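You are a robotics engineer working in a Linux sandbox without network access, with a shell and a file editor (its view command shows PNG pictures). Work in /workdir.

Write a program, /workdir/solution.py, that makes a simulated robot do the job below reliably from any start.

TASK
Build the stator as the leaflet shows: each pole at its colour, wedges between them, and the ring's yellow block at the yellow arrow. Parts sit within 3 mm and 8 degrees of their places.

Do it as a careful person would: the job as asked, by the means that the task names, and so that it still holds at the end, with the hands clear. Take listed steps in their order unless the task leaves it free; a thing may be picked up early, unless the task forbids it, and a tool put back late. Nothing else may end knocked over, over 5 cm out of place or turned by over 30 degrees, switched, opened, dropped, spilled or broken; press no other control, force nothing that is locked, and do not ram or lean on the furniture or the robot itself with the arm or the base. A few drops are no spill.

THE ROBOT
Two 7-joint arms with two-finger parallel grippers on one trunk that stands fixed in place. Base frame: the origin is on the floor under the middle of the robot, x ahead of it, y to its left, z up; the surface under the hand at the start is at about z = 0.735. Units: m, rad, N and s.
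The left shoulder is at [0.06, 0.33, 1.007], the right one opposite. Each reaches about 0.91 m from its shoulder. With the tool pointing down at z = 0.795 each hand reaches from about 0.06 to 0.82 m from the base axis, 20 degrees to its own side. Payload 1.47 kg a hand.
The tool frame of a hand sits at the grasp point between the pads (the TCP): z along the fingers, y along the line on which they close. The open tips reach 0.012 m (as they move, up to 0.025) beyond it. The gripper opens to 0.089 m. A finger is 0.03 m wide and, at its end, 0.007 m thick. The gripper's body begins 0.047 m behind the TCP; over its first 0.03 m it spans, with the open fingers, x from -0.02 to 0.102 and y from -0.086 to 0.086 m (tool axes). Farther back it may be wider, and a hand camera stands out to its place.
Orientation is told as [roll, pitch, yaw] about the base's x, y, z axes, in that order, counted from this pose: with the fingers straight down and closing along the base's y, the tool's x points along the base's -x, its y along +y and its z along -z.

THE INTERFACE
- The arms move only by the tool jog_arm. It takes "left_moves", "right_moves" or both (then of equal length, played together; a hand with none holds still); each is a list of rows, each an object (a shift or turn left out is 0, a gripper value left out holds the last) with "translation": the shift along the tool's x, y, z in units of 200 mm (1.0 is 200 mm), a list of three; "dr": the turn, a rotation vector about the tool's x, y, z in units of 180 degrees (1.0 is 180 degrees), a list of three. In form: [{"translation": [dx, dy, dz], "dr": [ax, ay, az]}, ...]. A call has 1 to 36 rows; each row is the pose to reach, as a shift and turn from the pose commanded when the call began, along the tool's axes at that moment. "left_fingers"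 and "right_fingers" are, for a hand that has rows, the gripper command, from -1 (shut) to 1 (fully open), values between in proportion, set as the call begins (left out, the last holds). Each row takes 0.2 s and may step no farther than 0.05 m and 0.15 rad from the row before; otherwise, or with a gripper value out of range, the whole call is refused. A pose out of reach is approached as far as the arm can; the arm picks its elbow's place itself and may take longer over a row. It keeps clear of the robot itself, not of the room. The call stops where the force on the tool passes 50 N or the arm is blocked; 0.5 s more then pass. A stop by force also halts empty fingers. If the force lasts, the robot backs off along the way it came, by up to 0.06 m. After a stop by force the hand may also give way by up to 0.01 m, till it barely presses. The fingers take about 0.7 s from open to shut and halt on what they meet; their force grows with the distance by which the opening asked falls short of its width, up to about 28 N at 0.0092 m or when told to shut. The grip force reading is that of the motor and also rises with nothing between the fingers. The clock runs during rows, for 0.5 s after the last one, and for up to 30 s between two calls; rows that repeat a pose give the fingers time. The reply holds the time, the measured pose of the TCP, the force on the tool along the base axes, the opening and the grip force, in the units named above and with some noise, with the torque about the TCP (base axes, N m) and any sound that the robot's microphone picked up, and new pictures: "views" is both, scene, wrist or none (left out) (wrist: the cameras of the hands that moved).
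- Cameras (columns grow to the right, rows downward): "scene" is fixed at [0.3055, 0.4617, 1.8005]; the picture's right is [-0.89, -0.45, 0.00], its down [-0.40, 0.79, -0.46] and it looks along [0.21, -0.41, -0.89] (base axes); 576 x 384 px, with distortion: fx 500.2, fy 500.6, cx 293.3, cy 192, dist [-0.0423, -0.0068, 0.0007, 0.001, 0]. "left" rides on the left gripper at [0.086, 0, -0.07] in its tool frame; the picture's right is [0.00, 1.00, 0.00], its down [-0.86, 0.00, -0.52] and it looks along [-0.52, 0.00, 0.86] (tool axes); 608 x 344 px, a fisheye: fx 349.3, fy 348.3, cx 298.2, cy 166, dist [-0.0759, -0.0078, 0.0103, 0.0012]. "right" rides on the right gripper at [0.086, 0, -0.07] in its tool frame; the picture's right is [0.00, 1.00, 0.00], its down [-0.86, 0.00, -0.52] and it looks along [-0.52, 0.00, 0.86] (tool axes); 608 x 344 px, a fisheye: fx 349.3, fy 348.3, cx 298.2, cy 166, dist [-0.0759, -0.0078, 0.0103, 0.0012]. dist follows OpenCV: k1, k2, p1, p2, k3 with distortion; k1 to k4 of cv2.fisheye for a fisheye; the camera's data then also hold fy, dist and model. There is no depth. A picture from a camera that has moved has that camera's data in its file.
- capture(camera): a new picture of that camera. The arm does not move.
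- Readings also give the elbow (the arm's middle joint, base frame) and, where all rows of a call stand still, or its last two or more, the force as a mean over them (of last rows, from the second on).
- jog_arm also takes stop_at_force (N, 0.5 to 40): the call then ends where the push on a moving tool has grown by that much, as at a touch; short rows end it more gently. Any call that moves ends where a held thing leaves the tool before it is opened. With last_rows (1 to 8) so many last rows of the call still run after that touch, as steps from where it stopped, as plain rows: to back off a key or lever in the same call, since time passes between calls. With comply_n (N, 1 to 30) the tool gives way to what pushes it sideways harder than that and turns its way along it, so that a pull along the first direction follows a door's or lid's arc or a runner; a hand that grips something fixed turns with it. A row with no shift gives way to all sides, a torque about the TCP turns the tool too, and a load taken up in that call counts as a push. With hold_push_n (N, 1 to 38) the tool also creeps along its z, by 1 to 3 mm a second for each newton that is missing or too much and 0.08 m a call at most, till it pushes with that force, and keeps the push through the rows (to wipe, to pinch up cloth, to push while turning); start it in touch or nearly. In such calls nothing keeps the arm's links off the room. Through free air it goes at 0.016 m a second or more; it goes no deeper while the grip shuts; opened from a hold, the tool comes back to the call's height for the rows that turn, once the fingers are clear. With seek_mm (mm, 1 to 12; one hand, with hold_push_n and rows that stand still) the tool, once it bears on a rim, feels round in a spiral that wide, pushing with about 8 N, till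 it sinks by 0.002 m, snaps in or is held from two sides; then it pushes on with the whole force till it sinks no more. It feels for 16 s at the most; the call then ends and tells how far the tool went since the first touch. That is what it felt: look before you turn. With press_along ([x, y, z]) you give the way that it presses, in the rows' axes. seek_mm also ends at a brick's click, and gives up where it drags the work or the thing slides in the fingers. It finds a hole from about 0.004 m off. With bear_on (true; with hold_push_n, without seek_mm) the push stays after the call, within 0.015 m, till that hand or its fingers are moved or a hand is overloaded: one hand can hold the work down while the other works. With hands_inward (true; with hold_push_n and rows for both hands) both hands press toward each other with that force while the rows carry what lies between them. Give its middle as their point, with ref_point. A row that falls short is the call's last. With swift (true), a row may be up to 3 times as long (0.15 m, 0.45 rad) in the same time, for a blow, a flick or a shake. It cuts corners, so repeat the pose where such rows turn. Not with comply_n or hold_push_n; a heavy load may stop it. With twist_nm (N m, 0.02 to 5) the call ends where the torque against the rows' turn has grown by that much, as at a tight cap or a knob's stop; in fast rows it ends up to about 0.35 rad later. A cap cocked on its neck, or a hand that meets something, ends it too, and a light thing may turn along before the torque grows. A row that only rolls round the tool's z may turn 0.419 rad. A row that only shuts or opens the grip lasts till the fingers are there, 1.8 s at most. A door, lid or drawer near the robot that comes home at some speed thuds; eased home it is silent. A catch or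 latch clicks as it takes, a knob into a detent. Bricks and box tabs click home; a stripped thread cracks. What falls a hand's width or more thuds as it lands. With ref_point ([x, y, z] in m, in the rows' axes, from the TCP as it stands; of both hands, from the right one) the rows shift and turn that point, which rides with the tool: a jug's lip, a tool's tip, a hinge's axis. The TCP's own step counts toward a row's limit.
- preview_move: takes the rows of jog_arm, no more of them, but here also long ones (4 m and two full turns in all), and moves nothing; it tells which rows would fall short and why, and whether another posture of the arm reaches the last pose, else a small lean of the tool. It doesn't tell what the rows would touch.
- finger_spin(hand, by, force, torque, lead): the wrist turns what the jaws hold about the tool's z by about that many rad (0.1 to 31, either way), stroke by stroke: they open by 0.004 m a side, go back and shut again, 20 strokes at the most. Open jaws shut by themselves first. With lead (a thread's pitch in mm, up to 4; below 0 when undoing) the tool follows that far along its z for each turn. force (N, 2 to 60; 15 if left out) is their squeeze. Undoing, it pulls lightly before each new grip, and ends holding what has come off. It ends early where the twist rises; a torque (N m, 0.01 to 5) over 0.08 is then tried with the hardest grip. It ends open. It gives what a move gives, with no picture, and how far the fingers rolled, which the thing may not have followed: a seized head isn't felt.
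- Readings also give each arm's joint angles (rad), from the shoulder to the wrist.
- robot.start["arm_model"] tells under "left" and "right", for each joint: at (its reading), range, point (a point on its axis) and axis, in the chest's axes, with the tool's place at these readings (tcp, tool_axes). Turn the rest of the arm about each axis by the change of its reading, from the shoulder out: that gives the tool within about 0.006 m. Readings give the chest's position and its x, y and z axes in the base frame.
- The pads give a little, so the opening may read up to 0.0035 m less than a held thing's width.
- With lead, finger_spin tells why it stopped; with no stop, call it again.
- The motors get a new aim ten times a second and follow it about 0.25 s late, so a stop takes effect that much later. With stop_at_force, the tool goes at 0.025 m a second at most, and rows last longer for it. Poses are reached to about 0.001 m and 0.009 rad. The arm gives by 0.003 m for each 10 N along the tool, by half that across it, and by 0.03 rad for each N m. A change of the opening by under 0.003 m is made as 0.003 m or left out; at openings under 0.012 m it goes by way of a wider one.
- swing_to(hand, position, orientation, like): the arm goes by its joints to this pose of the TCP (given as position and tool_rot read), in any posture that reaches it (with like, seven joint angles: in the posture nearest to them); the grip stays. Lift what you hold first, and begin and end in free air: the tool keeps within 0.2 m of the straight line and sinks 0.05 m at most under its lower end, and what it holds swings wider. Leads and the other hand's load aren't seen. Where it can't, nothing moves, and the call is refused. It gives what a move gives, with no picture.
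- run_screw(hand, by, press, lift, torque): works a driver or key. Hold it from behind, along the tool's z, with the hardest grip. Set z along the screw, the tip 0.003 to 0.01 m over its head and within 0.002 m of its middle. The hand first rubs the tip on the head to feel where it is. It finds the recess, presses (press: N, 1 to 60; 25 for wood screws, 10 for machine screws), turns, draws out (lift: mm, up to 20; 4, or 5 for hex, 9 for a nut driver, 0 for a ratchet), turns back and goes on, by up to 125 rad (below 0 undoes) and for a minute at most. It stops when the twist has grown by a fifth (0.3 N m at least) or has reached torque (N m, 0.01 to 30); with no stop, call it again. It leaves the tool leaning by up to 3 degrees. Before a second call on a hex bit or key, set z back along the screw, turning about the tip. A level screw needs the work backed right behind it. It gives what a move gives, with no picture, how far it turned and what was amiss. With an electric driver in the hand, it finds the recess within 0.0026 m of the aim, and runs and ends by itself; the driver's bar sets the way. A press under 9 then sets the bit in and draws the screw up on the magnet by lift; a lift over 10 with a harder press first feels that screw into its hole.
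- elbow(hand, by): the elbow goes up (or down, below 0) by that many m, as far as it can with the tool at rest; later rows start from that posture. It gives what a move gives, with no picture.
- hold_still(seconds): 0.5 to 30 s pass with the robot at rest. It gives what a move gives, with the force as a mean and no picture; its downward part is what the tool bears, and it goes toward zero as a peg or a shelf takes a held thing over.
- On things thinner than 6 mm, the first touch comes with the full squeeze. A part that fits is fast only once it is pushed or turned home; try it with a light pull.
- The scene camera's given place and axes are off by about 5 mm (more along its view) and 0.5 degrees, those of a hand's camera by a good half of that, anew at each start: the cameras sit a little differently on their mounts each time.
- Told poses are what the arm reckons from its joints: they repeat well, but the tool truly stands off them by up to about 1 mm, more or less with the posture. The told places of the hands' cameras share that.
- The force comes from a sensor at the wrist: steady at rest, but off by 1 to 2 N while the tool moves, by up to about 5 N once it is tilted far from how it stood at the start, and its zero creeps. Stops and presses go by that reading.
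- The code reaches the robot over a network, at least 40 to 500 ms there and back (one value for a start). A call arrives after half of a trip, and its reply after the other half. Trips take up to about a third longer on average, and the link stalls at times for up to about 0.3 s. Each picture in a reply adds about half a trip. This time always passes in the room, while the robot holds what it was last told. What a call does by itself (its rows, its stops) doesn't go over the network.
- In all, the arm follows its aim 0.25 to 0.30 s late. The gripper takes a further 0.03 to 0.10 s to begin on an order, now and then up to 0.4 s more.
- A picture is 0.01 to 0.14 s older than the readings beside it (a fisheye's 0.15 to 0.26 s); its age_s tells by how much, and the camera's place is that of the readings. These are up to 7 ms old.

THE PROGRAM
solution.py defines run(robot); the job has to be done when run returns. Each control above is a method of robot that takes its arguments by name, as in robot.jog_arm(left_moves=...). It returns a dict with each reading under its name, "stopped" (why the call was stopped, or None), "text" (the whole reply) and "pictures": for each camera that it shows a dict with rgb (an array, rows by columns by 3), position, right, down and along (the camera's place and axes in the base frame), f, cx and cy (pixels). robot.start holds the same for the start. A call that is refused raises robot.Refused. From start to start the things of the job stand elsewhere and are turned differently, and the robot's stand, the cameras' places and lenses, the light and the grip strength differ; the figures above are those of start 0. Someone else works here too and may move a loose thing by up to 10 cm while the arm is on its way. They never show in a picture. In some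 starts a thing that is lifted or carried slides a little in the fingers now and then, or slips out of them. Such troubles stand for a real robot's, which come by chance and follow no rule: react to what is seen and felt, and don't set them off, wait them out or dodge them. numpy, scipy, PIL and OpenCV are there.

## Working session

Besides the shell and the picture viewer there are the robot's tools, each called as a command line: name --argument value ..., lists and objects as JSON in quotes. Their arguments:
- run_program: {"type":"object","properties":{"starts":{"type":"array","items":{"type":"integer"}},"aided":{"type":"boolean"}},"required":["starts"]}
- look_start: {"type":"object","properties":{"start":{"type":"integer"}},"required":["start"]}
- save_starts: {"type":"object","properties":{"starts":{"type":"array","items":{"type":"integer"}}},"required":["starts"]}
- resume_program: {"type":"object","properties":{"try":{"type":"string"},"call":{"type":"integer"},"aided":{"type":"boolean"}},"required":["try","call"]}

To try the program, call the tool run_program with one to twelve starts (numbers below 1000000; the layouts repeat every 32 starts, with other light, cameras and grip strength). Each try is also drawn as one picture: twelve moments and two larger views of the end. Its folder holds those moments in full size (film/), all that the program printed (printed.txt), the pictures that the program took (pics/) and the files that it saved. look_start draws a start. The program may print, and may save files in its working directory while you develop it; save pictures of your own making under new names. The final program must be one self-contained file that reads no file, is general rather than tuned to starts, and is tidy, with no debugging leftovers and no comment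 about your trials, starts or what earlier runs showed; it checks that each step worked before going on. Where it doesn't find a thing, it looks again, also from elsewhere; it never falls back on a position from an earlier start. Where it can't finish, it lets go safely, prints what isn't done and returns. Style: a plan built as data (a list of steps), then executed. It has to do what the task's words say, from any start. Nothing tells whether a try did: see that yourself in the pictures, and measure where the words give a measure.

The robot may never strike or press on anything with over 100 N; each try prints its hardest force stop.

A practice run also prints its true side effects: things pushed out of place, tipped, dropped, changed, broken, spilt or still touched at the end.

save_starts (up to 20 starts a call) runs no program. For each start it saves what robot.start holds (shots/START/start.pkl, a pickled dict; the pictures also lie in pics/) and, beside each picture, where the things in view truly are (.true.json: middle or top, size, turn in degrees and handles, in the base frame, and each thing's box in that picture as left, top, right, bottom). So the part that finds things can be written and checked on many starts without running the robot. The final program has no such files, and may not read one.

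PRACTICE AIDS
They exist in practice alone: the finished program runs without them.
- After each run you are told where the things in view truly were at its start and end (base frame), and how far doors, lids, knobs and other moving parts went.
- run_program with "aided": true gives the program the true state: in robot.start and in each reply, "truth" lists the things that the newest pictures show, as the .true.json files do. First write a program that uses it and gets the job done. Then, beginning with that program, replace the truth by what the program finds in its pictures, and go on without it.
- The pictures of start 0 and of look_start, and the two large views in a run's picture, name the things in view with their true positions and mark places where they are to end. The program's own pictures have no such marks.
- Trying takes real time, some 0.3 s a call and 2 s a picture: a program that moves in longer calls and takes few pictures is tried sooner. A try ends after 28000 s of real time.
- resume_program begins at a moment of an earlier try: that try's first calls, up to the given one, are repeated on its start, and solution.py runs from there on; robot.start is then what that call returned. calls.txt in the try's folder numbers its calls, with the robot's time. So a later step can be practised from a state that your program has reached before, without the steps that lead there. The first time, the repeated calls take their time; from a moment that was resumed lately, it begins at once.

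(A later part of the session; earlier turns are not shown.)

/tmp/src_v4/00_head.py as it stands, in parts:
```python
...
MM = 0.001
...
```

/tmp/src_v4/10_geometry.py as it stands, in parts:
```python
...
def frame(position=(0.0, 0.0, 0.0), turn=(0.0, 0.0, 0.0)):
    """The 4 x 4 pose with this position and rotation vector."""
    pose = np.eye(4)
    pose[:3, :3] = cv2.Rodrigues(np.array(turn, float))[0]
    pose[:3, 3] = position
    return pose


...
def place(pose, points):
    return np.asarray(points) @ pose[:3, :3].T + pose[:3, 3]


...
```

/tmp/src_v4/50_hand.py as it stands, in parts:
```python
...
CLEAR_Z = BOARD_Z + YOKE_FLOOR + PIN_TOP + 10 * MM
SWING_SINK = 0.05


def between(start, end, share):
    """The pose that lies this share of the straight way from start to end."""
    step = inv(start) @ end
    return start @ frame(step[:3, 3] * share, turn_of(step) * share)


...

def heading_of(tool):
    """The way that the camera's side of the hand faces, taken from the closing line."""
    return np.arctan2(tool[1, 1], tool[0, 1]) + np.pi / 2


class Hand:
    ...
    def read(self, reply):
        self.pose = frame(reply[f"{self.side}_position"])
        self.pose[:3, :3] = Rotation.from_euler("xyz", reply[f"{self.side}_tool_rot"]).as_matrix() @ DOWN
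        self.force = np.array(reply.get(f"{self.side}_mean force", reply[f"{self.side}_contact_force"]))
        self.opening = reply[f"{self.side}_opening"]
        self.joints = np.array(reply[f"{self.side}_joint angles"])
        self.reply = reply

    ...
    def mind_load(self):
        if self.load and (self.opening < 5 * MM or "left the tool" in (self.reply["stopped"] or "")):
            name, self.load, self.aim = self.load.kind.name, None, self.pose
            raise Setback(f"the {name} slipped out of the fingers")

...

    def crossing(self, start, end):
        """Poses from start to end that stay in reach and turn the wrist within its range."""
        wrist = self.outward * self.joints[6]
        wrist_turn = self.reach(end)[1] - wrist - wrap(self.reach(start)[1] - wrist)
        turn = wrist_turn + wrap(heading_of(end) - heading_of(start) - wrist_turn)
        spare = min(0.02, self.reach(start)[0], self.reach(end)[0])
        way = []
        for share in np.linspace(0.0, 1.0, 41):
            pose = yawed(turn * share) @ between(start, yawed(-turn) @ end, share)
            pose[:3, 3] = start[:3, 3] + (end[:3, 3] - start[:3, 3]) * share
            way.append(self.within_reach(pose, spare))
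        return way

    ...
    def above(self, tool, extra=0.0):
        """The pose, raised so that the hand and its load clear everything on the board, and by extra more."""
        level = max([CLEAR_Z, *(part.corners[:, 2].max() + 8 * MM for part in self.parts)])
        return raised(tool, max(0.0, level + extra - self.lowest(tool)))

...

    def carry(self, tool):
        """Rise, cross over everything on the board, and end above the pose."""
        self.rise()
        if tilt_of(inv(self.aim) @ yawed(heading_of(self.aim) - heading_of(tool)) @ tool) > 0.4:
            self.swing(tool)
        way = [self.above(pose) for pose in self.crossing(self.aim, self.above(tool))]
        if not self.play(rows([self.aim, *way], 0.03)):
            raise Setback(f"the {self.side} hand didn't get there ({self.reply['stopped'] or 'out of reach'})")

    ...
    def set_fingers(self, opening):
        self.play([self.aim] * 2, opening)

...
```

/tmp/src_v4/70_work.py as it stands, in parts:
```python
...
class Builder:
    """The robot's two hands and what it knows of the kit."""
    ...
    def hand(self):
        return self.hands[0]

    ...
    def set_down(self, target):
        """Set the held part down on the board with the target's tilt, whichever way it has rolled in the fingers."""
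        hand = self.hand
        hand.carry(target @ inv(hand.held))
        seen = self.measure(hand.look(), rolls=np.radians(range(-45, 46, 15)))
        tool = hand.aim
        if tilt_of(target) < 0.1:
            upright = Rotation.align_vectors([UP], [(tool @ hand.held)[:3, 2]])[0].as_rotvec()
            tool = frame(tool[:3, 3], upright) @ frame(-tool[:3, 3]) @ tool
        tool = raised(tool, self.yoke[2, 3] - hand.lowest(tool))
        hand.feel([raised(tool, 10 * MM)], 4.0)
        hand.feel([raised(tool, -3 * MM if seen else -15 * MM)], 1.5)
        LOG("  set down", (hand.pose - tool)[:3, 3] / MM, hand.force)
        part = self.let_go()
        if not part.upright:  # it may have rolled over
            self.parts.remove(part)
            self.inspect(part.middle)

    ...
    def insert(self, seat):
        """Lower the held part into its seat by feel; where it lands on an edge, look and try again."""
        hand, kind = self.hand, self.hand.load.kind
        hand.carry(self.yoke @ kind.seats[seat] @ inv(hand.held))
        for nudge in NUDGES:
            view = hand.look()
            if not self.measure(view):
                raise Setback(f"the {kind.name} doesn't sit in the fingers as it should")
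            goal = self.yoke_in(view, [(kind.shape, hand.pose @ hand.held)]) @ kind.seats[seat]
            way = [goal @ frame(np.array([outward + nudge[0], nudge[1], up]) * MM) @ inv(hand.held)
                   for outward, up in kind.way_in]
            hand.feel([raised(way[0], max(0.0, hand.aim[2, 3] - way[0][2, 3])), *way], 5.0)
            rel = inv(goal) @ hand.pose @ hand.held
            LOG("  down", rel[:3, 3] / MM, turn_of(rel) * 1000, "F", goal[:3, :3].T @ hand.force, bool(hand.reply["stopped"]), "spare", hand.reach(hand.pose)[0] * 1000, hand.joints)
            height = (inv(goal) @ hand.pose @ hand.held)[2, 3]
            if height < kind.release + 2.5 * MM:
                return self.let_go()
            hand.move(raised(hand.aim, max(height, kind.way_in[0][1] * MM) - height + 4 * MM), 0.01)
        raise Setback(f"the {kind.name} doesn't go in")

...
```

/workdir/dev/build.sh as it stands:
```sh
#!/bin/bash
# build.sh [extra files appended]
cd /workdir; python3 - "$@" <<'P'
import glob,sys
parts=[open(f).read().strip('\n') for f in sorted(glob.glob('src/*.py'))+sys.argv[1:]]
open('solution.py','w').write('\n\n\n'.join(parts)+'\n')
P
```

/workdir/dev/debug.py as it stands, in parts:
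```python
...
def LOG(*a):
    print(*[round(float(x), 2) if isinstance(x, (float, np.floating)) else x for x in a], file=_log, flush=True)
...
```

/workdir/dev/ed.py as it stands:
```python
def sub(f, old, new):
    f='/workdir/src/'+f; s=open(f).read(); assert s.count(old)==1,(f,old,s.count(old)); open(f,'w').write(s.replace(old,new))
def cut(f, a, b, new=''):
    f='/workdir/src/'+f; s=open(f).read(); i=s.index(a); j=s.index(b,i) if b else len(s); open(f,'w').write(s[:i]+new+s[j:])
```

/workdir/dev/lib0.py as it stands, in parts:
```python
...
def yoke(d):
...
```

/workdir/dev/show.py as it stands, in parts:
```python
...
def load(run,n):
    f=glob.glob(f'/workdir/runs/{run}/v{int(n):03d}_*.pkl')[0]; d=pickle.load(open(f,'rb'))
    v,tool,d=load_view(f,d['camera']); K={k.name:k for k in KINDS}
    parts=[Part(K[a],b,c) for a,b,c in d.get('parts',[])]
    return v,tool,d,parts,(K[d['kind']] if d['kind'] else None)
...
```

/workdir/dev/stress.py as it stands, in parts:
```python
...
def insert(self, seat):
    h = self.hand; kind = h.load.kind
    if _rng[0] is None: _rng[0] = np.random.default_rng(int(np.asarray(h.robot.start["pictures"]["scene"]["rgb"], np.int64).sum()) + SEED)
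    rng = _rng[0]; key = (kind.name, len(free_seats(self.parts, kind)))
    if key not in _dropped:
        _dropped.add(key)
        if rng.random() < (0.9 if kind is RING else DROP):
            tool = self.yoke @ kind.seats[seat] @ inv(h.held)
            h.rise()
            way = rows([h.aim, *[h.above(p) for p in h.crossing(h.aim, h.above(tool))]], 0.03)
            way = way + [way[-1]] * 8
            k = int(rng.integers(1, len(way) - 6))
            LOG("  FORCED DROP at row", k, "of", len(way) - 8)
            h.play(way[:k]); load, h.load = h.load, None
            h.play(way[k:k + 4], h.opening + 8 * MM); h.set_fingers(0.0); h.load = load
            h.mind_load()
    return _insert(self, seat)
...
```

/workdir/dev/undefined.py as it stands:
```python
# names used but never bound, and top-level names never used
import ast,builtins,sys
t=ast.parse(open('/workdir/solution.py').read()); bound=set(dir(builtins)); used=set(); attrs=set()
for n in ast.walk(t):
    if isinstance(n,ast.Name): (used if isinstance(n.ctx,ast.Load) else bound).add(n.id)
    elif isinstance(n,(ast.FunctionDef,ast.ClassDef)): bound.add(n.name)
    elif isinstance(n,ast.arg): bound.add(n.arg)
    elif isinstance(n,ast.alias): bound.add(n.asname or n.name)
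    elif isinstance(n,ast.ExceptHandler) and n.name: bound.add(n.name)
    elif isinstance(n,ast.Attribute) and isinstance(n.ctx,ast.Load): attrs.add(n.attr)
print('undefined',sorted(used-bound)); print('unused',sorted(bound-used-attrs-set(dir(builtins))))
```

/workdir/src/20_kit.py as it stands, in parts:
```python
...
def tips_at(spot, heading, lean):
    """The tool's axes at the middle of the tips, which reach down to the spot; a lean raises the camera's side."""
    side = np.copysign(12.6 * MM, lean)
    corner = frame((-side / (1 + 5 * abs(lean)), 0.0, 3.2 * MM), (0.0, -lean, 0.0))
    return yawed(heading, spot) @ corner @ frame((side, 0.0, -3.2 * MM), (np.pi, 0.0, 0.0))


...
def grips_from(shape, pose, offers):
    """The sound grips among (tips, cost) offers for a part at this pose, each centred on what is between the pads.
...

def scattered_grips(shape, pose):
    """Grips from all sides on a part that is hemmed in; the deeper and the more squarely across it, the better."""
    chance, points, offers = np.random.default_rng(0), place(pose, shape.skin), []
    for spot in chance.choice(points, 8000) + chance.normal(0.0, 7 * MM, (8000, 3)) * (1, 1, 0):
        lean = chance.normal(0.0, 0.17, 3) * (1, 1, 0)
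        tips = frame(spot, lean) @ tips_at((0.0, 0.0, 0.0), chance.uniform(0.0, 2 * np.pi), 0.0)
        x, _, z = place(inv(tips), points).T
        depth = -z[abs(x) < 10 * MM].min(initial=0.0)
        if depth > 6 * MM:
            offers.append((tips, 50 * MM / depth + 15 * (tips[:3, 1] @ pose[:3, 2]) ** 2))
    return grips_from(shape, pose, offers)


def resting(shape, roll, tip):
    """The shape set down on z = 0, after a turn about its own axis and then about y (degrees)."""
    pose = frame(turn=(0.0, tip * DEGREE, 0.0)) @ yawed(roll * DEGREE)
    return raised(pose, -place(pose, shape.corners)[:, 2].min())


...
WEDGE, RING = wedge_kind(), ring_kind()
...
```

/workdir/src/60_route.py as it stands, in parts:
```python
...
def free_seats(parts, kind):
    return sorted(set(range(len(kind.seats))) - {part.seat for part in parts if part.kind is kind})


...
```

```bash
cd /workdir; python3 - <<'P'
import glob,re,numpy as np
tot=0; rows=[]
for f in sorted(glob.glob('/workdir/runs/0[12][0-9]_start*/log.txt')):
    run=f.split('/')[3]
    if run[:3] in('016','017','018','019'): continue
    L=open(f).read().split('\n'); cur=None; forced=False; picks=0
    for i,l in enumerate(L):
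        if l.startswith('=='): cur=l; forced=False; picks+=1
        if 'FORCED' in l: forced=True
        if l.startswith('!!') and 'slipped' in l and not forced and cur:
            nums=lambda s:[np.array(list(map(float,x.split()))) for x in re.findall(r'\[([-\d. ]+)\]',s)]
            a=nums(cur); p=nums(l)[0]
            nxt=next((x for x in L[i:i+12] if 'stock 2' in x),'')
            new=re.findall(r"\('[a-z ]+', (\[[-\d, ]+\]), (\d+)\)",nxt)
            g=next((x for x in L[i-4:i][::-1] if 'gripped' in x),'').split()[1:3]
            print(run,cur.split(' lean')[0][3:],'from pick',np.linalg.norm((p-a[0])[:2]).round(),'z',p[2].round(),'to goal',np.linalg.norm((p-a[-1])[:2]).round() if len(a)>1 else '',g,new[:1])
    tot+=picks
print(tot)
P
```

```text
010_start0 white pole left 1 0.2 from pick 4.0 z 923.0 to goal  ['18.1', '18.0'] []
011_start1 red pole left 0 0.5 from pick 5.0 z 915.0 to goal  ['18.1', '18.0'] []
011_start1 wedge right 3 0.1 from pick 87.0 z 920.0 to goal  ['15.5', '15.6'] []
011_start3 blue pole left 0 0.1 from pick 177.0 z 923.0 to goal  ['17.8', '18.0'] []
012_start16 white pole left 0 0.9 from pick 8.0 z 917.0 to goal 185.0 ['14.0', '14.0'] [('[659, 183, 763]', '90')]
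012_start16 blue pole right None 6.6 from pick 251.0 z 929.0 to goal 5.0 ['18.0', '18.0'] [('[607, 131, 785]', '0')]
012_start16 ring right 0 0.5 from pick 45.0 z 876.0 to goal 215.0 ['18.0', '17.6'] [('[772, -264, 766]', '0')]
012_start4 red pole right None 16.4 from pick 32.0 z 872.0 to goal 39.0 ['31.2', '31.9'] [('[543, 288, 764]', '90')]
012_start4 red pole left None 18.3 from pick 5.0 z 869.0 to goal 32.0 ['31.7', '31.9'] []
012_start7 red pole left 0 0.9 from pick 30.0 z 907.0 to goal 170.0 ['17.5', '18.0'] [('[832, 269, 764]', '90')]
012_start7 red pole left None 11.9 from pick 18.0 z 872.0 to goal 35.0 ['31.9', '31.9'] [('[540, 487, 764]', '90')]
012_start7 red pole left None 9.5 from pick 1.0 z 875.0 to goal 46.0 ['31.9', '31.9'] [('[532, 462, 764]', '90')]
012_start7 blue pole right None 9.0 from pick 144.0 z 929.0 to goal 52.0 ['33.1', '33.35'] [('[562, 302, 763]', '90')]
012_start7 wedge left None 9.0 from pick 13.0 z 835.0 to goal 386.0 ['21.6', '25.67'] [('[648, -64, 759]', '83')]
012_start7 wedge left None 9.0 from pick 12.0 z 841.0 to goal 387.0 ['22.1', '25.67'] [('[650, -64, 758]', '83')]
013_start114 wedge right 4 0.5 from pick 1.0 z 909.0 to goal 172.0 ['15.6', '15.6'] [('[654, -262, 781]', '0')]
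013_start115 blue pole left 0 0.2 from pick 6.0 z 922.0 to goal 150.0 ['18.0', '18.0'] [('[657, 164, 785]', '0')]
013_start126 wedge right 4 0.4 from pick 1.0 z 924.0 to goal 193.0 ['16.0', '15.6'] [('[574, -238, 755]', '90')]
013_start126 wedge right None 9.4 from pick 8.0 z 860.0 to goal 435.0 ['18.8', '21.71'] [('[572, -235, 755]', '90')]
014_start10 white pole left None 18.4 from pick 4.0 z 868.0 to goal 223.0 ['33.3', '33.35'] [('[502, 169, 761]', '90')]
014_start10 white pole left None 9.6 from pick 2.0 z 870.0 to goal 1.0 ['33.3', '33.35'] [('[711, 255, 762]', '90')]
014_start10 blue pole left 1 0.2 from pick 3.0 z 916.0 to goal 280.0 ['18.0', '18.0'] [('[519, 227, 784]', '0')]
014_start10 blue pole left 0 0.3 from pick 49.0 z 923.0 to goal 156.0 ['18.0', '18.0'] [('[527, 196, 784]', '0')]
014_start10 wedge left None 15.0 from pick 14.0 z 935.0 to goal 140.0 ['20.1', '27.33'] [('[489, -317, 756]', '88')]
014_start10 wedge right None 20.8 from pick 380.0 z 796.0 to goal 31.0 [] [('[548, -297, 756]', '91')]
014_start10 wedge left None 13.1 from pick 10.0 z 924.0 to goal 85.0 ['26.1', '25.67'] [('[628, 284, 756]', '91')]
014_start12 red pole left None 31.2 from pick 18.0 z 881.0 to goal 149.0 ['31.6', '30.76'] [('[640, 124, 765]', '100')]
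014_start12 blue pole left 0 0.1 from pick 6.0 z 911.0 to goal 151.0 ['18.1', '18.0'] [('[606, 170, 785]', '0')]
014_start12 wedge left 0 0.5 from pick 136.0 z 922.0 to goal 133.0 ['15.9', '15.6'] [('[531, -155, 780]', '0')]
014_start12 wedge right 4 0.1 from pick 0.0 z 921.0 to goal 233.0 ['15.9', '15.6'] [('[589, -295, 756]', '90')]
014_start12 wedge right None 11.5 from pick 3.0 z 832.0 to goal 50.0 ['23.2', '26.83'] [('[589, -295, 754]', '90')]
014_start12 wedge left None 14.2 from pick 16.0 z 832.0 to goal 500.0 ['21.3', '25.67'] [('[589, -297, 755]', '90')]
014_start12 wedge right None 15.4 from pick 45.0 z 933.0 to goal 22.0 ['26.5', '25.67'] [('[611, -278, 755]', '90')]
014_start12 wedge left None 22.5 from pick 14.0 z 834.0 to goal 536.0 ['21.3', '24.03'] [('[612, -277, 755]', '90')]
014_start12 wedge left None 19.8 from pick 63.0 z 918.0 to goal 435.0 ['27.5', '25.67'] [('[682, -223, 762]', '83')]
014_start12 wedge right None 12.8 from pick 1.0 z 848.0 to goal 163.0 ['22.4', '27.85'] [('[682, -220, 762]', '77')]
014_start23 red pole right 1 0.6 from pick 5.0 z 922.0 to goal 194.0 ['14.0', '14.0'] [('[567, 65, 785]', '0')]
014_start4 red pole left 0 1.0 from pick 9.0 z 925.0 to goal 146.0 ['17.9', '18.0'] [('[746, 115, 786]', '0')]
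014_start7 wedge left None 16.8 from pick 161.0 z 870.0 to goal 84.0 ['27.6', '27.86'] [('[561, 333, 756]', '90')]
014_start7 wedge right None 14.3 from pick 17.0 z 831.0 to goal 434.0 ['20.4', '25.67'] [('[562, 333, 755]', '90')]
014_start7 wedge right None 20.6 from pick 10.0 z 831.0 to goal 439.0 ['19.2', '22.75'] [('[562, 334, 756]', '90')]
014_start7 wedge right None 15.0 from pick 20.0 z 826.0 to goal 433.0 ['19.7', '25.67'] [('[563, 334, 755]', '90')]
014_start7 wedge right None 17.0 from pick 20.0 z 834.0 to goal 433.0 ['20.4', '25.67'] [('[563, 336, 755]', '90')]
014_start7 wedge right None 17.5 from pick 14.0 z 828.0 to goal 439.0 ['18.5', '24.63'] [('[563, 337, 755]', '90')]
014_start7 wedge right None 18.3 from pick 16.0 z 830.0 to goal 439.0 ['20.4', '25.67'] [('[564, 338, 755]', '90')]
014_start7 wedge left None 13.4 from pick 4.0 z 833.0 to goal 29.0 ['23.5', '25.82'] [('[566, 336, 756]', '90')]
014_start7 wedge left None 13.3 from pick 10.0 z 831.0 to goal 23.0 ['22.3', '25.67'] [('[567, 336, 755]', '90')]
014_start7 wedge left None 15.2 from pick 10.0 z 832.0 to goal 24.0 ['23.3', '25.67'] []
014_start8 red pole left None 28.7 from pick 18.0 z 888.0 to goal 74.0 ['31.5', '35.42'] [('[585, 133, 785]', '0')]
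014_start8 red pole left 1 0.2 from pick 5.0 z 908.0 to goal 155.0 ['18.1', '18.0'] [('[569, 107, 768]', '82')]
014_start8 red pole left 1 0.2 from pick 5.0 z 919.0 to goal 365.0 ['18.1', '18.0'] [('[491, 338, 786]', '0')]
014_start8 blue pole left 0 0.1 from pick 6.0 z 909.0 to goal 152.0 ['18.1', '18.0'] [('[603, 170, 786]', '0')]
014_start8 blue pole left 0 0.1 from pick 4.0 z 918.0 to goal 220.0 ['18.1', '18.0'] [('[515, 240, 785]', '0')]
014_start8 wedge left 4 0.1 from pick 1.0 z 914.0 to goal 260.0 ['16.0', '15.6'] [('[534, 216, 779]', '0')]
014_start9 white pole left 1 0.2 from pick 4.0 z 924.0 to goal 407.0 ['18.0', '18.0'] [('[543, 439, 786]', '0')]
014_start9 wedge left 4 0.4 from pick 25.0 z 920.0 to goal 115.0 ['16.0', '15.6'] [('[545, -41, 780]', '0')]
015_start14 red pole right 1 0.4 from pick 4.0 z 927.0 to goal 208.0 ['17.9', '18.0'] [('[525, 181, 784]', '0')]
015_start14 red pole right 1 0.7 from pick 6.0 z 915.0 to goal 207.0 ['17.9', '18.0'] [('[526, 183, 786]', '0')]
015_start14 red pole left 0 0.3 from pick 3.0 z 908.0 to goal 149.0 ['17.9', '18.0'] [('[655, 160, 764]', '88')]
015_start14 white pole left None 9.4 from pick 4.0 z 921.0 to goal 5.0 ['32.8', '33.4'] [('[702, 250, 763]', '90')]
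015_start14 white pole left 1 0.7 from pick 5.0 z 926.0 to goal 286.0 ['14.0', '14.0'] [('[710, 213, 785]', '0')]
015_start14 blue pole left None 8.8 from pick 53.0 z 880.0 to goal 13.0 ['31.9', '31.9'] [('[534, 254, 785]', '0')]
015_start14 blue pole left 1 1.4 from pick 15.0 z 925.0 to goal 65.0 ['19.9', '18.0'] [('[607, 13, 794]', '35')]
015_start4 white pole left 0 0.5 from pick 4.0 z 928.0 to goal 218.0 ['17.9', '18.0'] [('[727, 264, 763]', '90')]
015_start7 white pole left 0 0.8 from pick 1.0 z 928.0 to goal 217.0 ['18.0', '18.0'] [('[702, 307, 763]', '90')]
015_start7 wedge left None 17.6 from pick 407.0 z 879.0 to goal 70.0 ['17.3', '23.2'] [('[627, 318, 756]', '90')]
015_start8 red pole right 0 0.4 from pick 2.0 z 924.0 to goal 187.0 ['18.1', '18.0'] [('[534, 177, 784]', '0')]
015_start8 blue pole left None 28.4 from pick 219.0 z 896.0 to goal 86.0 ['15.6', '15.74'] [('[653, 156, 762]', '90')]
015_start8 blue pole left 0 0.1 from pick 4.0 z 913.0 to goal 219.0 ['18.1', '18.0'] [('[515, 241, 785]', '0')]
015_start8 wedge right None 17.0 from pick 6.0 z 871.0 to goal 189.0 ['18.4', '22.51'] [('[519, -157, 755]', '91')]
015_start8 wedge right None 9.0 from pick 9.0 z 863.0 to goal 500.0 ['18.4', '22.96'] [('[548, -296, 756]', '90')]
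015_start8 wedge right 0 0.4 from pick 103.0 z 923.0 to goal 197.0 ['16.0', '15.6'] [('[517, -214, 779]', '1')]
020_start215 wedge left None 9.4 from pick 9.0 z 875.0 to goal 117.0 ['27.7', '27.86'] [('[718, 82, 754]', '90')]
020_start217 blue pole left 0 0.2 from pick 6.0 z 908.0 to goal 151.0 ['18.0', '18.0'] [('[655, 219, 785]', '0')]
020_start217 wedge left 3 0.6 from pick 1.0 z 924.0 to goal 149.0 ['16.0', '15.6'] [('[604, -99, 780]', '0')]
020_start219 red pole right None 32.3 from pick 10.0 z 898.0 to goal 290.0 ['32.4', '31.91'] [('[588, -72, 776]', '90')]
020_start222 wedge right None 9.1 from pick 192.0 z 895.0 to goal 184.0 ['18.4', '22.96'] [('[694, -49, 788]', '41')]
020_start224 red pole left 0 0.3 from pick 3.0 z 917.0 to goal 99.0 ['18.0', '18.0'] [('[669, 226, 761]', '90')]
020_start224 wedge left 0 0.5 from pick 1.0 z 922.0 to goal 114.0 ['16.0', '15.6'] [('[583, -107, 754]', '90')]
020_start224 wedge left 0 0.2 from pick 0.0 z 920.0 to goal 317.0 ['15.6', '15.6'] [('[538, 345, 779]', '0')]
1108
```

```bash
cd /workdir; python3 - <<'P'
import glob,re,numpy as np
for f in sorted(glob.glob('/workdir/runs/0[12][0-9]_start*/log.txt')):
    run=f.split('/')[3]
    if run[:3]<'015' or run[:3]=='019': continue
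    blocks=open(f).read().split('\n==')[1:]
    for b in blocks:
        h=b.split('\n')[0]
        if not h.startswith(' wedge'): continue
        tilt=float(re.search(r'tilt ([\d.]+)',h)[1])
        if tilt<10: continue
        g=re.search(r'gripped ([\d.]+) ([\d.]+)',b); ih=re.findall(r'in hand ([\d.]+)',b); hm=re.findall(r'held moved (.*)',b)
        print(run[:3]+run[9:],h.split()[2],'lean',round(float(re.search(r'lean ([\d.]+)',h)[1])),'tilt',round(tilt),'gc',re.search(r'gripcost ([\d.]+)',h)[1],'->',h.split()[-1],g and g.groups(),ih[:1],re.sub(r'\s+',' ',hm[0]) if hm else '','FORCED' if 'FORCED' in b else '',[x[x.index(':')+2:][:28] for x in b.split('\n') if x.startswith('!!')][:1])
P
```

```text
01511 None lean 0 tilt 90 gc 1.0 -> 90 ('19.2', '22.51') ['0.62'] [-0.3 -1.8 3. ] [-182.8 -42.7 -8.9] w 17.6  []
01511 None lean 30 tilt 90 gc 1.27 -> 0 ('19.2', '22.96') ['0.45'] [1.5 4.8 2.9] [ 377.7 -20.3 -257.7] w 16.3  []
0154 None lean 30 tilt 90 gc 1.47 -> 0 ('27.5', '27.86') ['0.35'] [ 0.8 -0.2 1.1] [-474.3 56.1 252. ] w 24.8  []
0154 None lean 0 tilt 90 gc 1.0 -> 90 ('27.5', '27.86') ['0.88'] [ 0.2 -0.1 2.9] [ 0.3 -82.1 -0.5] w 27.5  []
0154 None lean 26 tilt 86 gc 1.27 -> 0 ('28.0', '27.86') ['0.66'] [ 0.8 -1.1 1. ] [-22.2 -27.5 -13.9] w 27.5  []
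0154 None lean 2 tilt 90 gc 1.0 -> 90 ('18.9', '22.51') ['0.75'] [ 0.6 -2.5 0.6] [-401.2 -9.6 -3. ] w 16.3  []
0154 None lean 29 tilt 89 gc 1.27 -> 0 ('18.9', '22.96') ['0.72'] [0.3 5.3 2. ] [ 361.9 -31.2 -225.5] w 16.3  []
0156 None lean 0 tilt 30 gc 1.2 -> 0 ('21.1', '23.28') ['0.41'] [2.2 4.9 1. ] [ 174.6 52.7 -429.3] w 15.8  []
0156 None lean 30 tilt 90 gc 1.47 -> 0 ('20.1', '23.68') ['0.76'] [1.6 5.2 3.1] [ 411.9 -6.3 -268.7] w 16.5  []
0156 None lean 30 tilt 90 gc 3.27 -> 90 ('65.7', '64.71') ['0.85'] [ 0.2 0. -0. ] [-0.1 -0.5 1.3] w 65.7  []
0156 None lean 30 tilt 90 gc 1.27 -> 0 ('27.7', '27.86') ['0.71'] [0.4 0. 0.1] [-0.2 -2.6 0.3] w 27.7  []
0157 None lean 15 tilt 91 gc 1.27 -> 90 ('17.3', '23.2') []   ['the wedge slipped out of the']
0157 None lean 50 tilt 90 gc 2.66 -> 0 ('18.7', '23.16') ['0.71'] [-2.5 8.1 2.6] [448. -44.9 547.9] w 15.6  []
0158 None lean 15 tilt 76 gc 1.27 -> 0 ('27.6', '27.76') ['0.6'] [-0.6 -0.1 -0.1] [-0.3 3.9 -0.2] w 27.6  []
0158 None lean 29 tilt 89 gc 1.27 -> 0 ('18.1', '22.96') ['0.74'] [0.9 5.3 0.4] [ 361.9 -26.1 -229.2] w 16.3  []
0158 None lean 30 tilt 90 gc 1.27 -> 0 ('27.6', '27.86') ['0.8'] [-0. -0. -0.] [ 0.1 -2.1 -0.7] w 27.6  []
0158 None lean 2 tilt 90 gc 1.0 -> 90 ('18.4', '22.51') []   ['the wedge slipped out of the']
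0158 None lean 4 tilt 91 gc 1.0 -> 90 ('18.8', '22.47') ['0.8'] [0. 1.8 2.1] [385.9 -24.7 5.8] w 16.3  []
0158 None lean 50 tilt 89 gc 1.96 -> 0 ('19.6', '15.92') []   ['the fingers missed the wedge']
0158 None lean 50 tilt 89 gc 2.66 -> 0 ('19.6', '15.67') []   ['the fingers missed the wedge']
0158 None lean 30 tilt 90 gc 1.27 -> 0 ('18.4', '22.96') []   ['the wedge slipped out of the']
0158 None lean 50 tilt 90 gc 1.96 -> 0 ('18.8', '23.02') ['0.89'] [-0.6 7. 0.6] [284.2 19.7 358.1] w 16.0  []
020215 None lean 29 tilt 89 gc 1.27 -> 0 ('18.6', '22.96') ['0.8'] [1.4 5.1 1.8] [ 348.5 -25.5 -230.8] w 16.3  []
020215 None lean 15 tilt 90 gc 4.77 -> 90 ('17.1', '22.47') ['0.5'] [ 0.1 1.2 -0.8] [328. -40.7 -77.7] w 17.1  []
020215 None lean 50 tilt 90 gc 2.66 -> 0 ('19.8', '23.64') ['0.76'] [-2.1 -7.3 1.9] [-305.8 26.2 -379.1] w 16.0  []
020215 None lean 30 tilt 90 gc 1.27 -> 0 ('27.7', '27.86') []   ['the wedge slipped out of the']
020215 None lean 30 tilt 90 gc 1.27 -> 0 ('17.1', '22.96') ['0.51'] [-2.4 4.9 1.4] [ 294.9 -2.7 -187. ] w 16.3  []
020221 None lean 30 tilt 90 gc 4.17 -> 90 ('27.5', '27.86') ['0.84'] [-0.5 0.1 1.2] [ 9.3 -11.9 10.5] w 27.5  []
020221 None lean 30 tilt 90 gc 1.27 -> 0 ('0.0', '27.86') []   ['the fingers missed the wedge']
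020221 None lean 30 tilt 90 gc 1.27 -> 0 ('27.5', '27.86') ['0.83'] [-0. -0. -0.] [-0.2 -1.1 -0.1] w 27.5  []
020222 None lean 29 tilt 89 gc 1.27 -> 0 ('18.4', '22.96') []   ['the wedge slipped out of the']
020224 None lean 30 tilt 90 gc 1.27 -> 0 ('27.5', '27.86') ['0.8'] [ 0.5 -0. 0.1] [-0.3 -1.8 0.2] w 27.5  []
020224 None lean 30 tilt 90 gc 3.27 -> 90 ('65.6', '64.72') ['0.57'] [ 0.6 0.1 -2. ] [ -3.9 -272.5 -2.5] w 65.6  []
020224 None lean 50 tilt 90 gc 1.76 -> 0 ('27.5', '27.86') ['0.79'] [ 1.4 -0.2 0. ] [31.2 15.4 66.5] w 27.5  []
020224 None lean 30 tilt 90 gc 3.27 -> 90 ('65.6', '64.71') ['0.85'] [0.7 0. 0.1] [ 0.6 0.2 -1.9] w 65.6  []
020224 None lean 30 tilt 90 gc 1.27 -> 0 ('27.5', '27.86') ['0.73'] [0.7 0.1 0.2] [0.1 0.3 0.9] w 27.5  []
```

```bash
cd /workdir; export OMP_NUM_THREADS=1; python3 - <<'P'
exec(open('/workdir/dev/ed.py').read())
cut('20_kit.py','def scattered_grips','def resting(shape','''def scattered_grips(shape, pose):
    """Grips from all sides on a part that is hemmed in; they should be deep, and hold it where it is widest."""
    chance, points, offers = np.random.default_rng(0), place(pose, shape.skin), []
    for spot in chance.choice(points, 30000):
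        shift, lean = chance.normal(0.0, [(8 * MM, 8 * MM, 0.0), (0.17, 0.17, 0.0)])
        tips = frame(spot + shift, lean) @ tips_at((0.0, 0.0, 0.0), chance.uniform(0.0, 2 * np.pi), 0.0)
        x, y, z = place(inv(tips), points).T
        held = (abs(x) < 12 * MM) & (z < -2 * MM)
        if held.sum() > 10 and (missed := np.ptp(y) - np.ptp(y[held])) < np.ptp(y) / 2:
            offers.append((tips, missed / MM - 40 * MM / z[held].min()))
    return grips_from(shape, pose, offers)


''')
P
python3 dev/tb.py 020_220:32,33 020_222:80,81 > /tmp/o1 & python3 dev/tb.py 020_226:56,57 020_219:89,90 > /tmp/o2; wait; cat /tmp/o1 /tmp/o2
```

```text
-- 020_220:32,33 wedge [  6. -21.  44.] 27 yoke [652. -50.]
n 0 t 35.6
   None
-- 020_222:80,81 wedge [-8.  0. 40.] 41 yoke [702. -50.]
n 21 t 27.1
  cost [inf 7.8] own 5.6 w 30.3 gap 3.5 z [ 0.17 -0.09 -0.98] y.axis 0.07 tips [ 2. -2. 44.] in part [10.  2. 28.]
  cost [ inf 10.6] own 8.6 w 30.3 gap 3.5 z [ 0.16 -0.02 -0.99] y.axis 0.11 tips [ 3. -2. 47.] in part [13.  2. 30.]
  cost [ inf 11.6] own 6.5 w 29.5 gap 2.0 z [ 0.11 -0.03 -0.99] y.axis -0.07 tips [ 0. -2. 47.] in part [11.  1. 31.]
  cost [ inf 11.9] own 10.4 w 33.3 gap 3.5 z [ 0.18  0.04 -0.98] y.axis -0.26 tips [-1.  1. 47.] in part [ 9.  4. 33.]
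  cost [12.9 13.9] own 4.9 w 30.2 gap 2.0 z [ 0.1  -0.18 -0.98] y.axis 0.03 tips [-1. -1. 51.] in part [12.  2. 36.]
  cost [ inf 13.2] own 7.4 w 28.2 gap 2.0 z [ 0.11 -0.06 -0.99] y.axis -0.01 tips [ 3. -3. 50.] in part [15.  1. 32.]
   wedge right seat None cost 19.5 grip 5.6 w 30.3 gap 3.5 at [694. -49. 788.] z-row [0.66 0.   0.75] lean -11 -> [ 592. -262.  748.] [0. 0. 1.] lean 30
-- 020_226:56,57 wedge [-13.  -7.  41.] 43 yoke [603. -50.]
n 1 t 28.6
  cost [ inf 22.3] own 17.9 w 22.3 gap 2.0 z [-0.24  0.26 -0.94] y.axis -0.07 tips [-5. -4. 57.] in part [-12.   8.  44.]
   wedge right seat None cost 46.3 grip 17.9 w 22.3 gap 2.0 at [590. -57. 789.] z-row [-0.68 -0.09  0.73] lean -21 -> [ 537. -348.  748.] [0. 0. 1.] lean 25
-- 020_219:89,90 wedge [-18.  10.  44.] 0 yoke [602. -50.]
n 30 t 50.2
  cost [2.3 3.2] own 1.8 w 16.3 gap 3.5 z [ 0.1  0.  -1. ] y.axis 0.01 tips [-1.  9. 45.] in part [-0. 17. 33.]
  cost [2.5 3.4] own 2.1 w 16.1 gap 3.5 z [ 0.07  0.02 -1.  ] y.axis -0.01 tips [-3.  9. 49.] in part [ 0. 15. 37.]
  cost [3. 4.] own 2.6 w 17.2 gap 3.5 z [ 0.12  0.01 -0.99] y.axis -0.0 tips [-4. 10. 57.] in part [-1. 14. 45.]
  cost [3.6 5.2] own 3.3 w 17.9 gap 6.0 z [ 0.37  0.03 -0.93] y.axis -0.0 tips [-3. 10. 66.] in part [-1. 15. 54.]
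  cost [3.7 4.8] own 3.3 w 16.4 gap 6.0 z [ 0.52  0.02 -0.86] y.axis 0.02 tips [ 6.  9. 64.] in part [-0. 24. 53.]
  cost [inf 3.9] own 2.5 w 16.0 gap 6.0 z [-0.23  0.03 -0.97] y.axis 0.0 tips [-5.  8. 51.] in part [ 0. 13. 40.]
   wedge left seat None cost 10.1 grip 1.8 w 16.3 gap 3.5 at [584. -40. 791.] z-row [-0.01  0.    1.  ] lean 6 -> [536. 205. 747.] [0. 0. 1.] lean 5
```

```bash
cd /workdir; export OMP_NUM_THREADS=1; python3 - <<'P'
exec(open('/workdir/dev/ed.py').read())
sub('20_kit.py','held = (abs(x) < 12 * MM) & (z < -2 * MM)\n        if held.sum() > 10','held = (abs(x) < 9 * MM) & (z < -2 * MM)\n        if held.sum() > 5')
sub('50_hand.py','''def heading_of(tool):''','''def skirting(start, end, centre, share):
    """The point that lies this share of the way from start to end, going round a centre rather than over it."""
    a, b = [complex(*(point - centre)[:2]) for point in (start, end)]
    spiral = a * (b / a) ** share
    spot = spiral / abs(spiral) * max(abs(a + (b - a) * share), min(abs(spiral), SKIRT))
    return centre[0] + spot.real, centre[1] + spot.imag, start[2] + (end[2] - start[2]) * share


def heading_of(tool):''')
sub('50_hand.py','''SWING_SINK = 0.05
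''','''SWING_SINK = 0.05
SKIRT = 0.11  # how far from the yoke's open bore a part is carried past it
''')
sub('50_hand.py','''    def crossing(self, start, end):
        """Poses from start to end that stay in reach and turn the wrist within its range."""''','''    def crossing(self, start, end, around=None):
        """Poses from start to end, if need be around a point, that stay in reach and in the wrist's range."""''')
sub('50_hand.py','''            pose[:3, 3] = start[:3, 3] + (end[:3, 3] - start[:3, 3]) * share
''','''            pose[:3, 3] = (between(start, end, share)[:3, 3] if around is None
                           else skirting(start[:3, 3], end[:3, 3], around, share))
''')
sub('50_hand.py','''    def carry(self, tool):''','''    def carry(self, tool, around=None):''')
sub('50_hand.py','self.crossing(self.aim, self.above(tool))]','self.crossing(self.aim, self.above(tool), around)]')
sub('70_work.py','hand.carry(target @ inv(hand.held))','hand.carry(target @ inv(hand.held), around=self.yoke[:3, 3])')
sub('70_work.py','hand.carry(self.yoke @ kind.seats[seat] @ inv(hand.held))','hand.carry(self.yoke @ kind.seats[seat] @ inv(hand.held), around=self.yoke[:3, 3])')
P
sed -i 's/h.crossing(h.aim, h.above(tool))/h.crossing(h.aim, h.above(tool), self.yoke[:3, 3])/' dev/stress.py
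python3 dev/tb.py 020_222:80,81 > /tmp/o1 & python3 dev/tb.py 020_219:89,90 > /tmp/o2; wait; cat /tmp/o1 /tmp/o2; for s in 219 222 226 220; do echo $s; grep -n "swing_to\|wrist" runs/020_start$s/calls.txt | wc -l; done; head -5 runs/020_start222/calls.txt; awk '$0 ~ /88[0-9]\.[0-9]/' runs/020_start222/calls.txt | cut -c1-150
```

```text
-- 020_222:80,81 wedge [-8.  0. 40.] 41 yoke [702. -50.]
n 9 t 22.0
  cost [ inf 10.2] own 7.9 w 30.3 gap 3.5 z [ 0.17 -0.09 -0.98] y.axis 0.07 tips [ 2. -2. 44.] in part [10.  2. 28.]
  cost [ inf 13.5] own 8.3 w 29.5 gap 2.0 z [ 0.11 -0.03 -0.99] y.axis -0.07 tips [ 0. -2. 47.] in part [11.  1. 31.]
  cost [ inf 14.1] own 12.1 w 30.3 gap 3.5 z [ 0.16 -0.02 -0.99] y.axis 0.11 tips [ 3. -2. 47.] in part [13.  2. 30.]
  cost [ inf 14.8] own 13.3 w 33.3 gap 3.5 z [ 0.18  0.04 -0.98] y.axis -0.26 tips [-1.  1. 47.] in part [ 9.  4. 33.]
  cost [ inf 17.2] own 14.6 w 33.7 gap 3.5 z [ 0.07  0.06 -1.  ] y.axis -0.27 tips [-1.  2. 46.] in part [ 9.  4. 33.]
  cost [ inf 18.3] own 15.4 w 32.2 gap 6.0 z [ 0.07  0.02 -1.  ] y.axis -0.21 tips [-1.  1. 47.] in part [ 9.  3. 33.]
   wedge right seat None cost 24.2 grip 7.9 w 30.3 gap 3.5 at [694. -49. 788.] z-row [0.66 0.   0.75] lean -11 -> [ 592. -262.  748.] [0. 0. 1.] lean 30
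-- 020_219:89,90 wedge [-18.  10.  44.] 0 yoke [602. -50.]
n 30 t 38.7
  cost [2.5 3.4] own 2.0 w 16.3 gap 3.5 z [ 0.1  0.  -1. ] y.axis 0.01 tips [-1.  9. 45.] in part [-0. 17. 33.]
  cost [2.5 3.5] own 2.1 w 16.1 gap 3.5 z [ 0.07  0.02 -1.  ] y.axis -0.01 tips [-3.  9. 49.] in part [ 0. 15. 37.]
  cost [3.3 4.3] own 2.9 w 17.2 gap 3.5 z [ 0.12  0.01 -0.99] y.axis -0.0 tips [-4. 10. 57.] in part [-1. 14. 45.]
  cost [4.2 5.8] own 3.9 w 17.9 gap 6.0 z [ 0.37  0.03 -0.93] y.axis -0.0 tips [-3. 10. 66.] in part [-1. 15. 54.]
  cost [4.5 5.5] own 4.4 w 16.9 gap 6.0 z [ 0.2  -0.02 -0.98] y.axis -0.01 tips [-6.  8. 63.] in part [ 1. 12. 51.]
  cost [4.6 5.6] own 4.5 w 15.8 gap 6.0 z [ 0.05  0.02 -1.  ] y.axis -0.02 tips [-6.  9. 65.] in part [-0. 12. 54.]
   wedge left seat None cost 10.5 grip 2.0 w 16.3 gap 3.5 at [584. -40. 791.] z-row [-0.01  0.    1.  ] lean 6 -> [536. 205. 747.] [0. 0. 1.] lean 5
219
92
222
70
226
58
220
49
1 3.4 s swing_to
2 7.2 s swing_to
3 8.3 s jog_arm
4 10.9 s swing_to
5 11.9 s jog_arm
389 880.7 s jog_arm
390 882.3 s jog_arm
391 883.5 s jog_arm
392 886.1 s swing_to
393 887.5 s jog_arm
394 888.7 s jog_arm
```

```bash
cd /workdir; ls runs | tail -14; ls dev/*.py -t | head; tail -25 runs/018_*/solution.py | cut -c1-200; for s in 219 226 220; do echo $s; grep -n "^!!.*slipped" runs/020_start$s/log.txt | tail -1; done
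```

```text
015_start7
015_start8
016_start14
017_start14
018_start8
019_start0
020_start215
020_start217
020_start219
020_start220
020_start221
020_start222
020_start224
020_start226
dev/stress.py
dev/tb.py
dev/tr.py
dev/tp.py
dev/tg.py
dev/ed.py
dev/undefined.py
dev/t5.py
dev/debug.py
dev/load.py


def run(robot):
    builder = Builder(robot)
    left = list(PLAN)
    while left and carry_out(builder, *left[0]):
        left.pop(0)
    builder.withdraw()
    print("Not done: " + ", ".join(words for words, _ in left) if left else "The stator is built.")


def run(robot):
    class R:
        start=dict(robot.start)
    r=robot.jog_arm(left_moves=[{}],views="wrist"); R.start=r
    R.start.setdefault("chest position",[0,0,1.007])
    h=Hand(R,"left",[]); h.robot=robot
    print(h.pose[:3,3],h.opening,robot.start["text"][:600])
    def show():
        r=robot.hold_still(seconds=0.6); F=np.array(r["left_contact_force"]); T=np.array(r["left_ft_torque"])
        print(h.pose[:3,3].round(4),F,T,h.opening,h.reply["stopped"]); return F,T
    h.move(raised(h.aim,0.006)); F0,T0=show()
    h.feel([raised(h.aim,-0.02)],15.0); h.move(raised(h.aim,-0.002)); F,T=show()
    F,T=F-F0,T-T0; print("contact (tool axes, mm)",(h.pose[:3,:3].T@np.cross(F,T)/(F@F)*1000).round(),"F",h.pose[:3,:3].T@F)
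    h.play([h.aim],views="both")
219
232:!! seat wedge 3: the wedge slipped out of the fingers [575.   -8.7 923. ] 860.0
226
148:!! seat wedge 2: the wedge slipped out of the fingers [652.6 -50.  922.7] 563.9
220
87:!! seat wedge 1: the wedge slipped out of the fingers [676.2  -7.2 922.8] 296.5
```

```bash
cd /workdir; cat > dev/stress2.py <<'P'
_rng = [None]; _dropped = set()
_insert = Builder.insert
def insert(self, seat):
    h = self.hand; kind = h.load.kind
    if _rng[0] is None: _rng[0] = np.random.default_rng(int(np.asarray(h.robot.start["pictures"]["scene"]["rgb"], np.int64).sum()))
    rng = _rng[0]; key = (kind.name, len(free_seats(self.parts, kind)))
    if key not in _dropped and kind is WEDGE:
        _dropped.add(key)
        if rng.random() < 0.7:
            pose = self.yoke @ kind.seats[seat]
            pose[:2, 3] = self.yoke[:2, 3] + rng.uniform(-0.022, 0.022, 2)
            h.carry(pose @ inv(h.held))
            LOG("  FORCED DROP")
            load, h.load = h.load, None
            h.set_fingers(h.opening + 8 * MM); h.set_fingers(0.0); h.load = load
            h.mind_load()
    return _insert(self, seat)
Builder.insert = insert
TRIES = 5
P
dev/build.sh dev/debug.py dev/stress2.py; python3 dev/undefined.py
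```

```text
undefined []
unused ['_']
```

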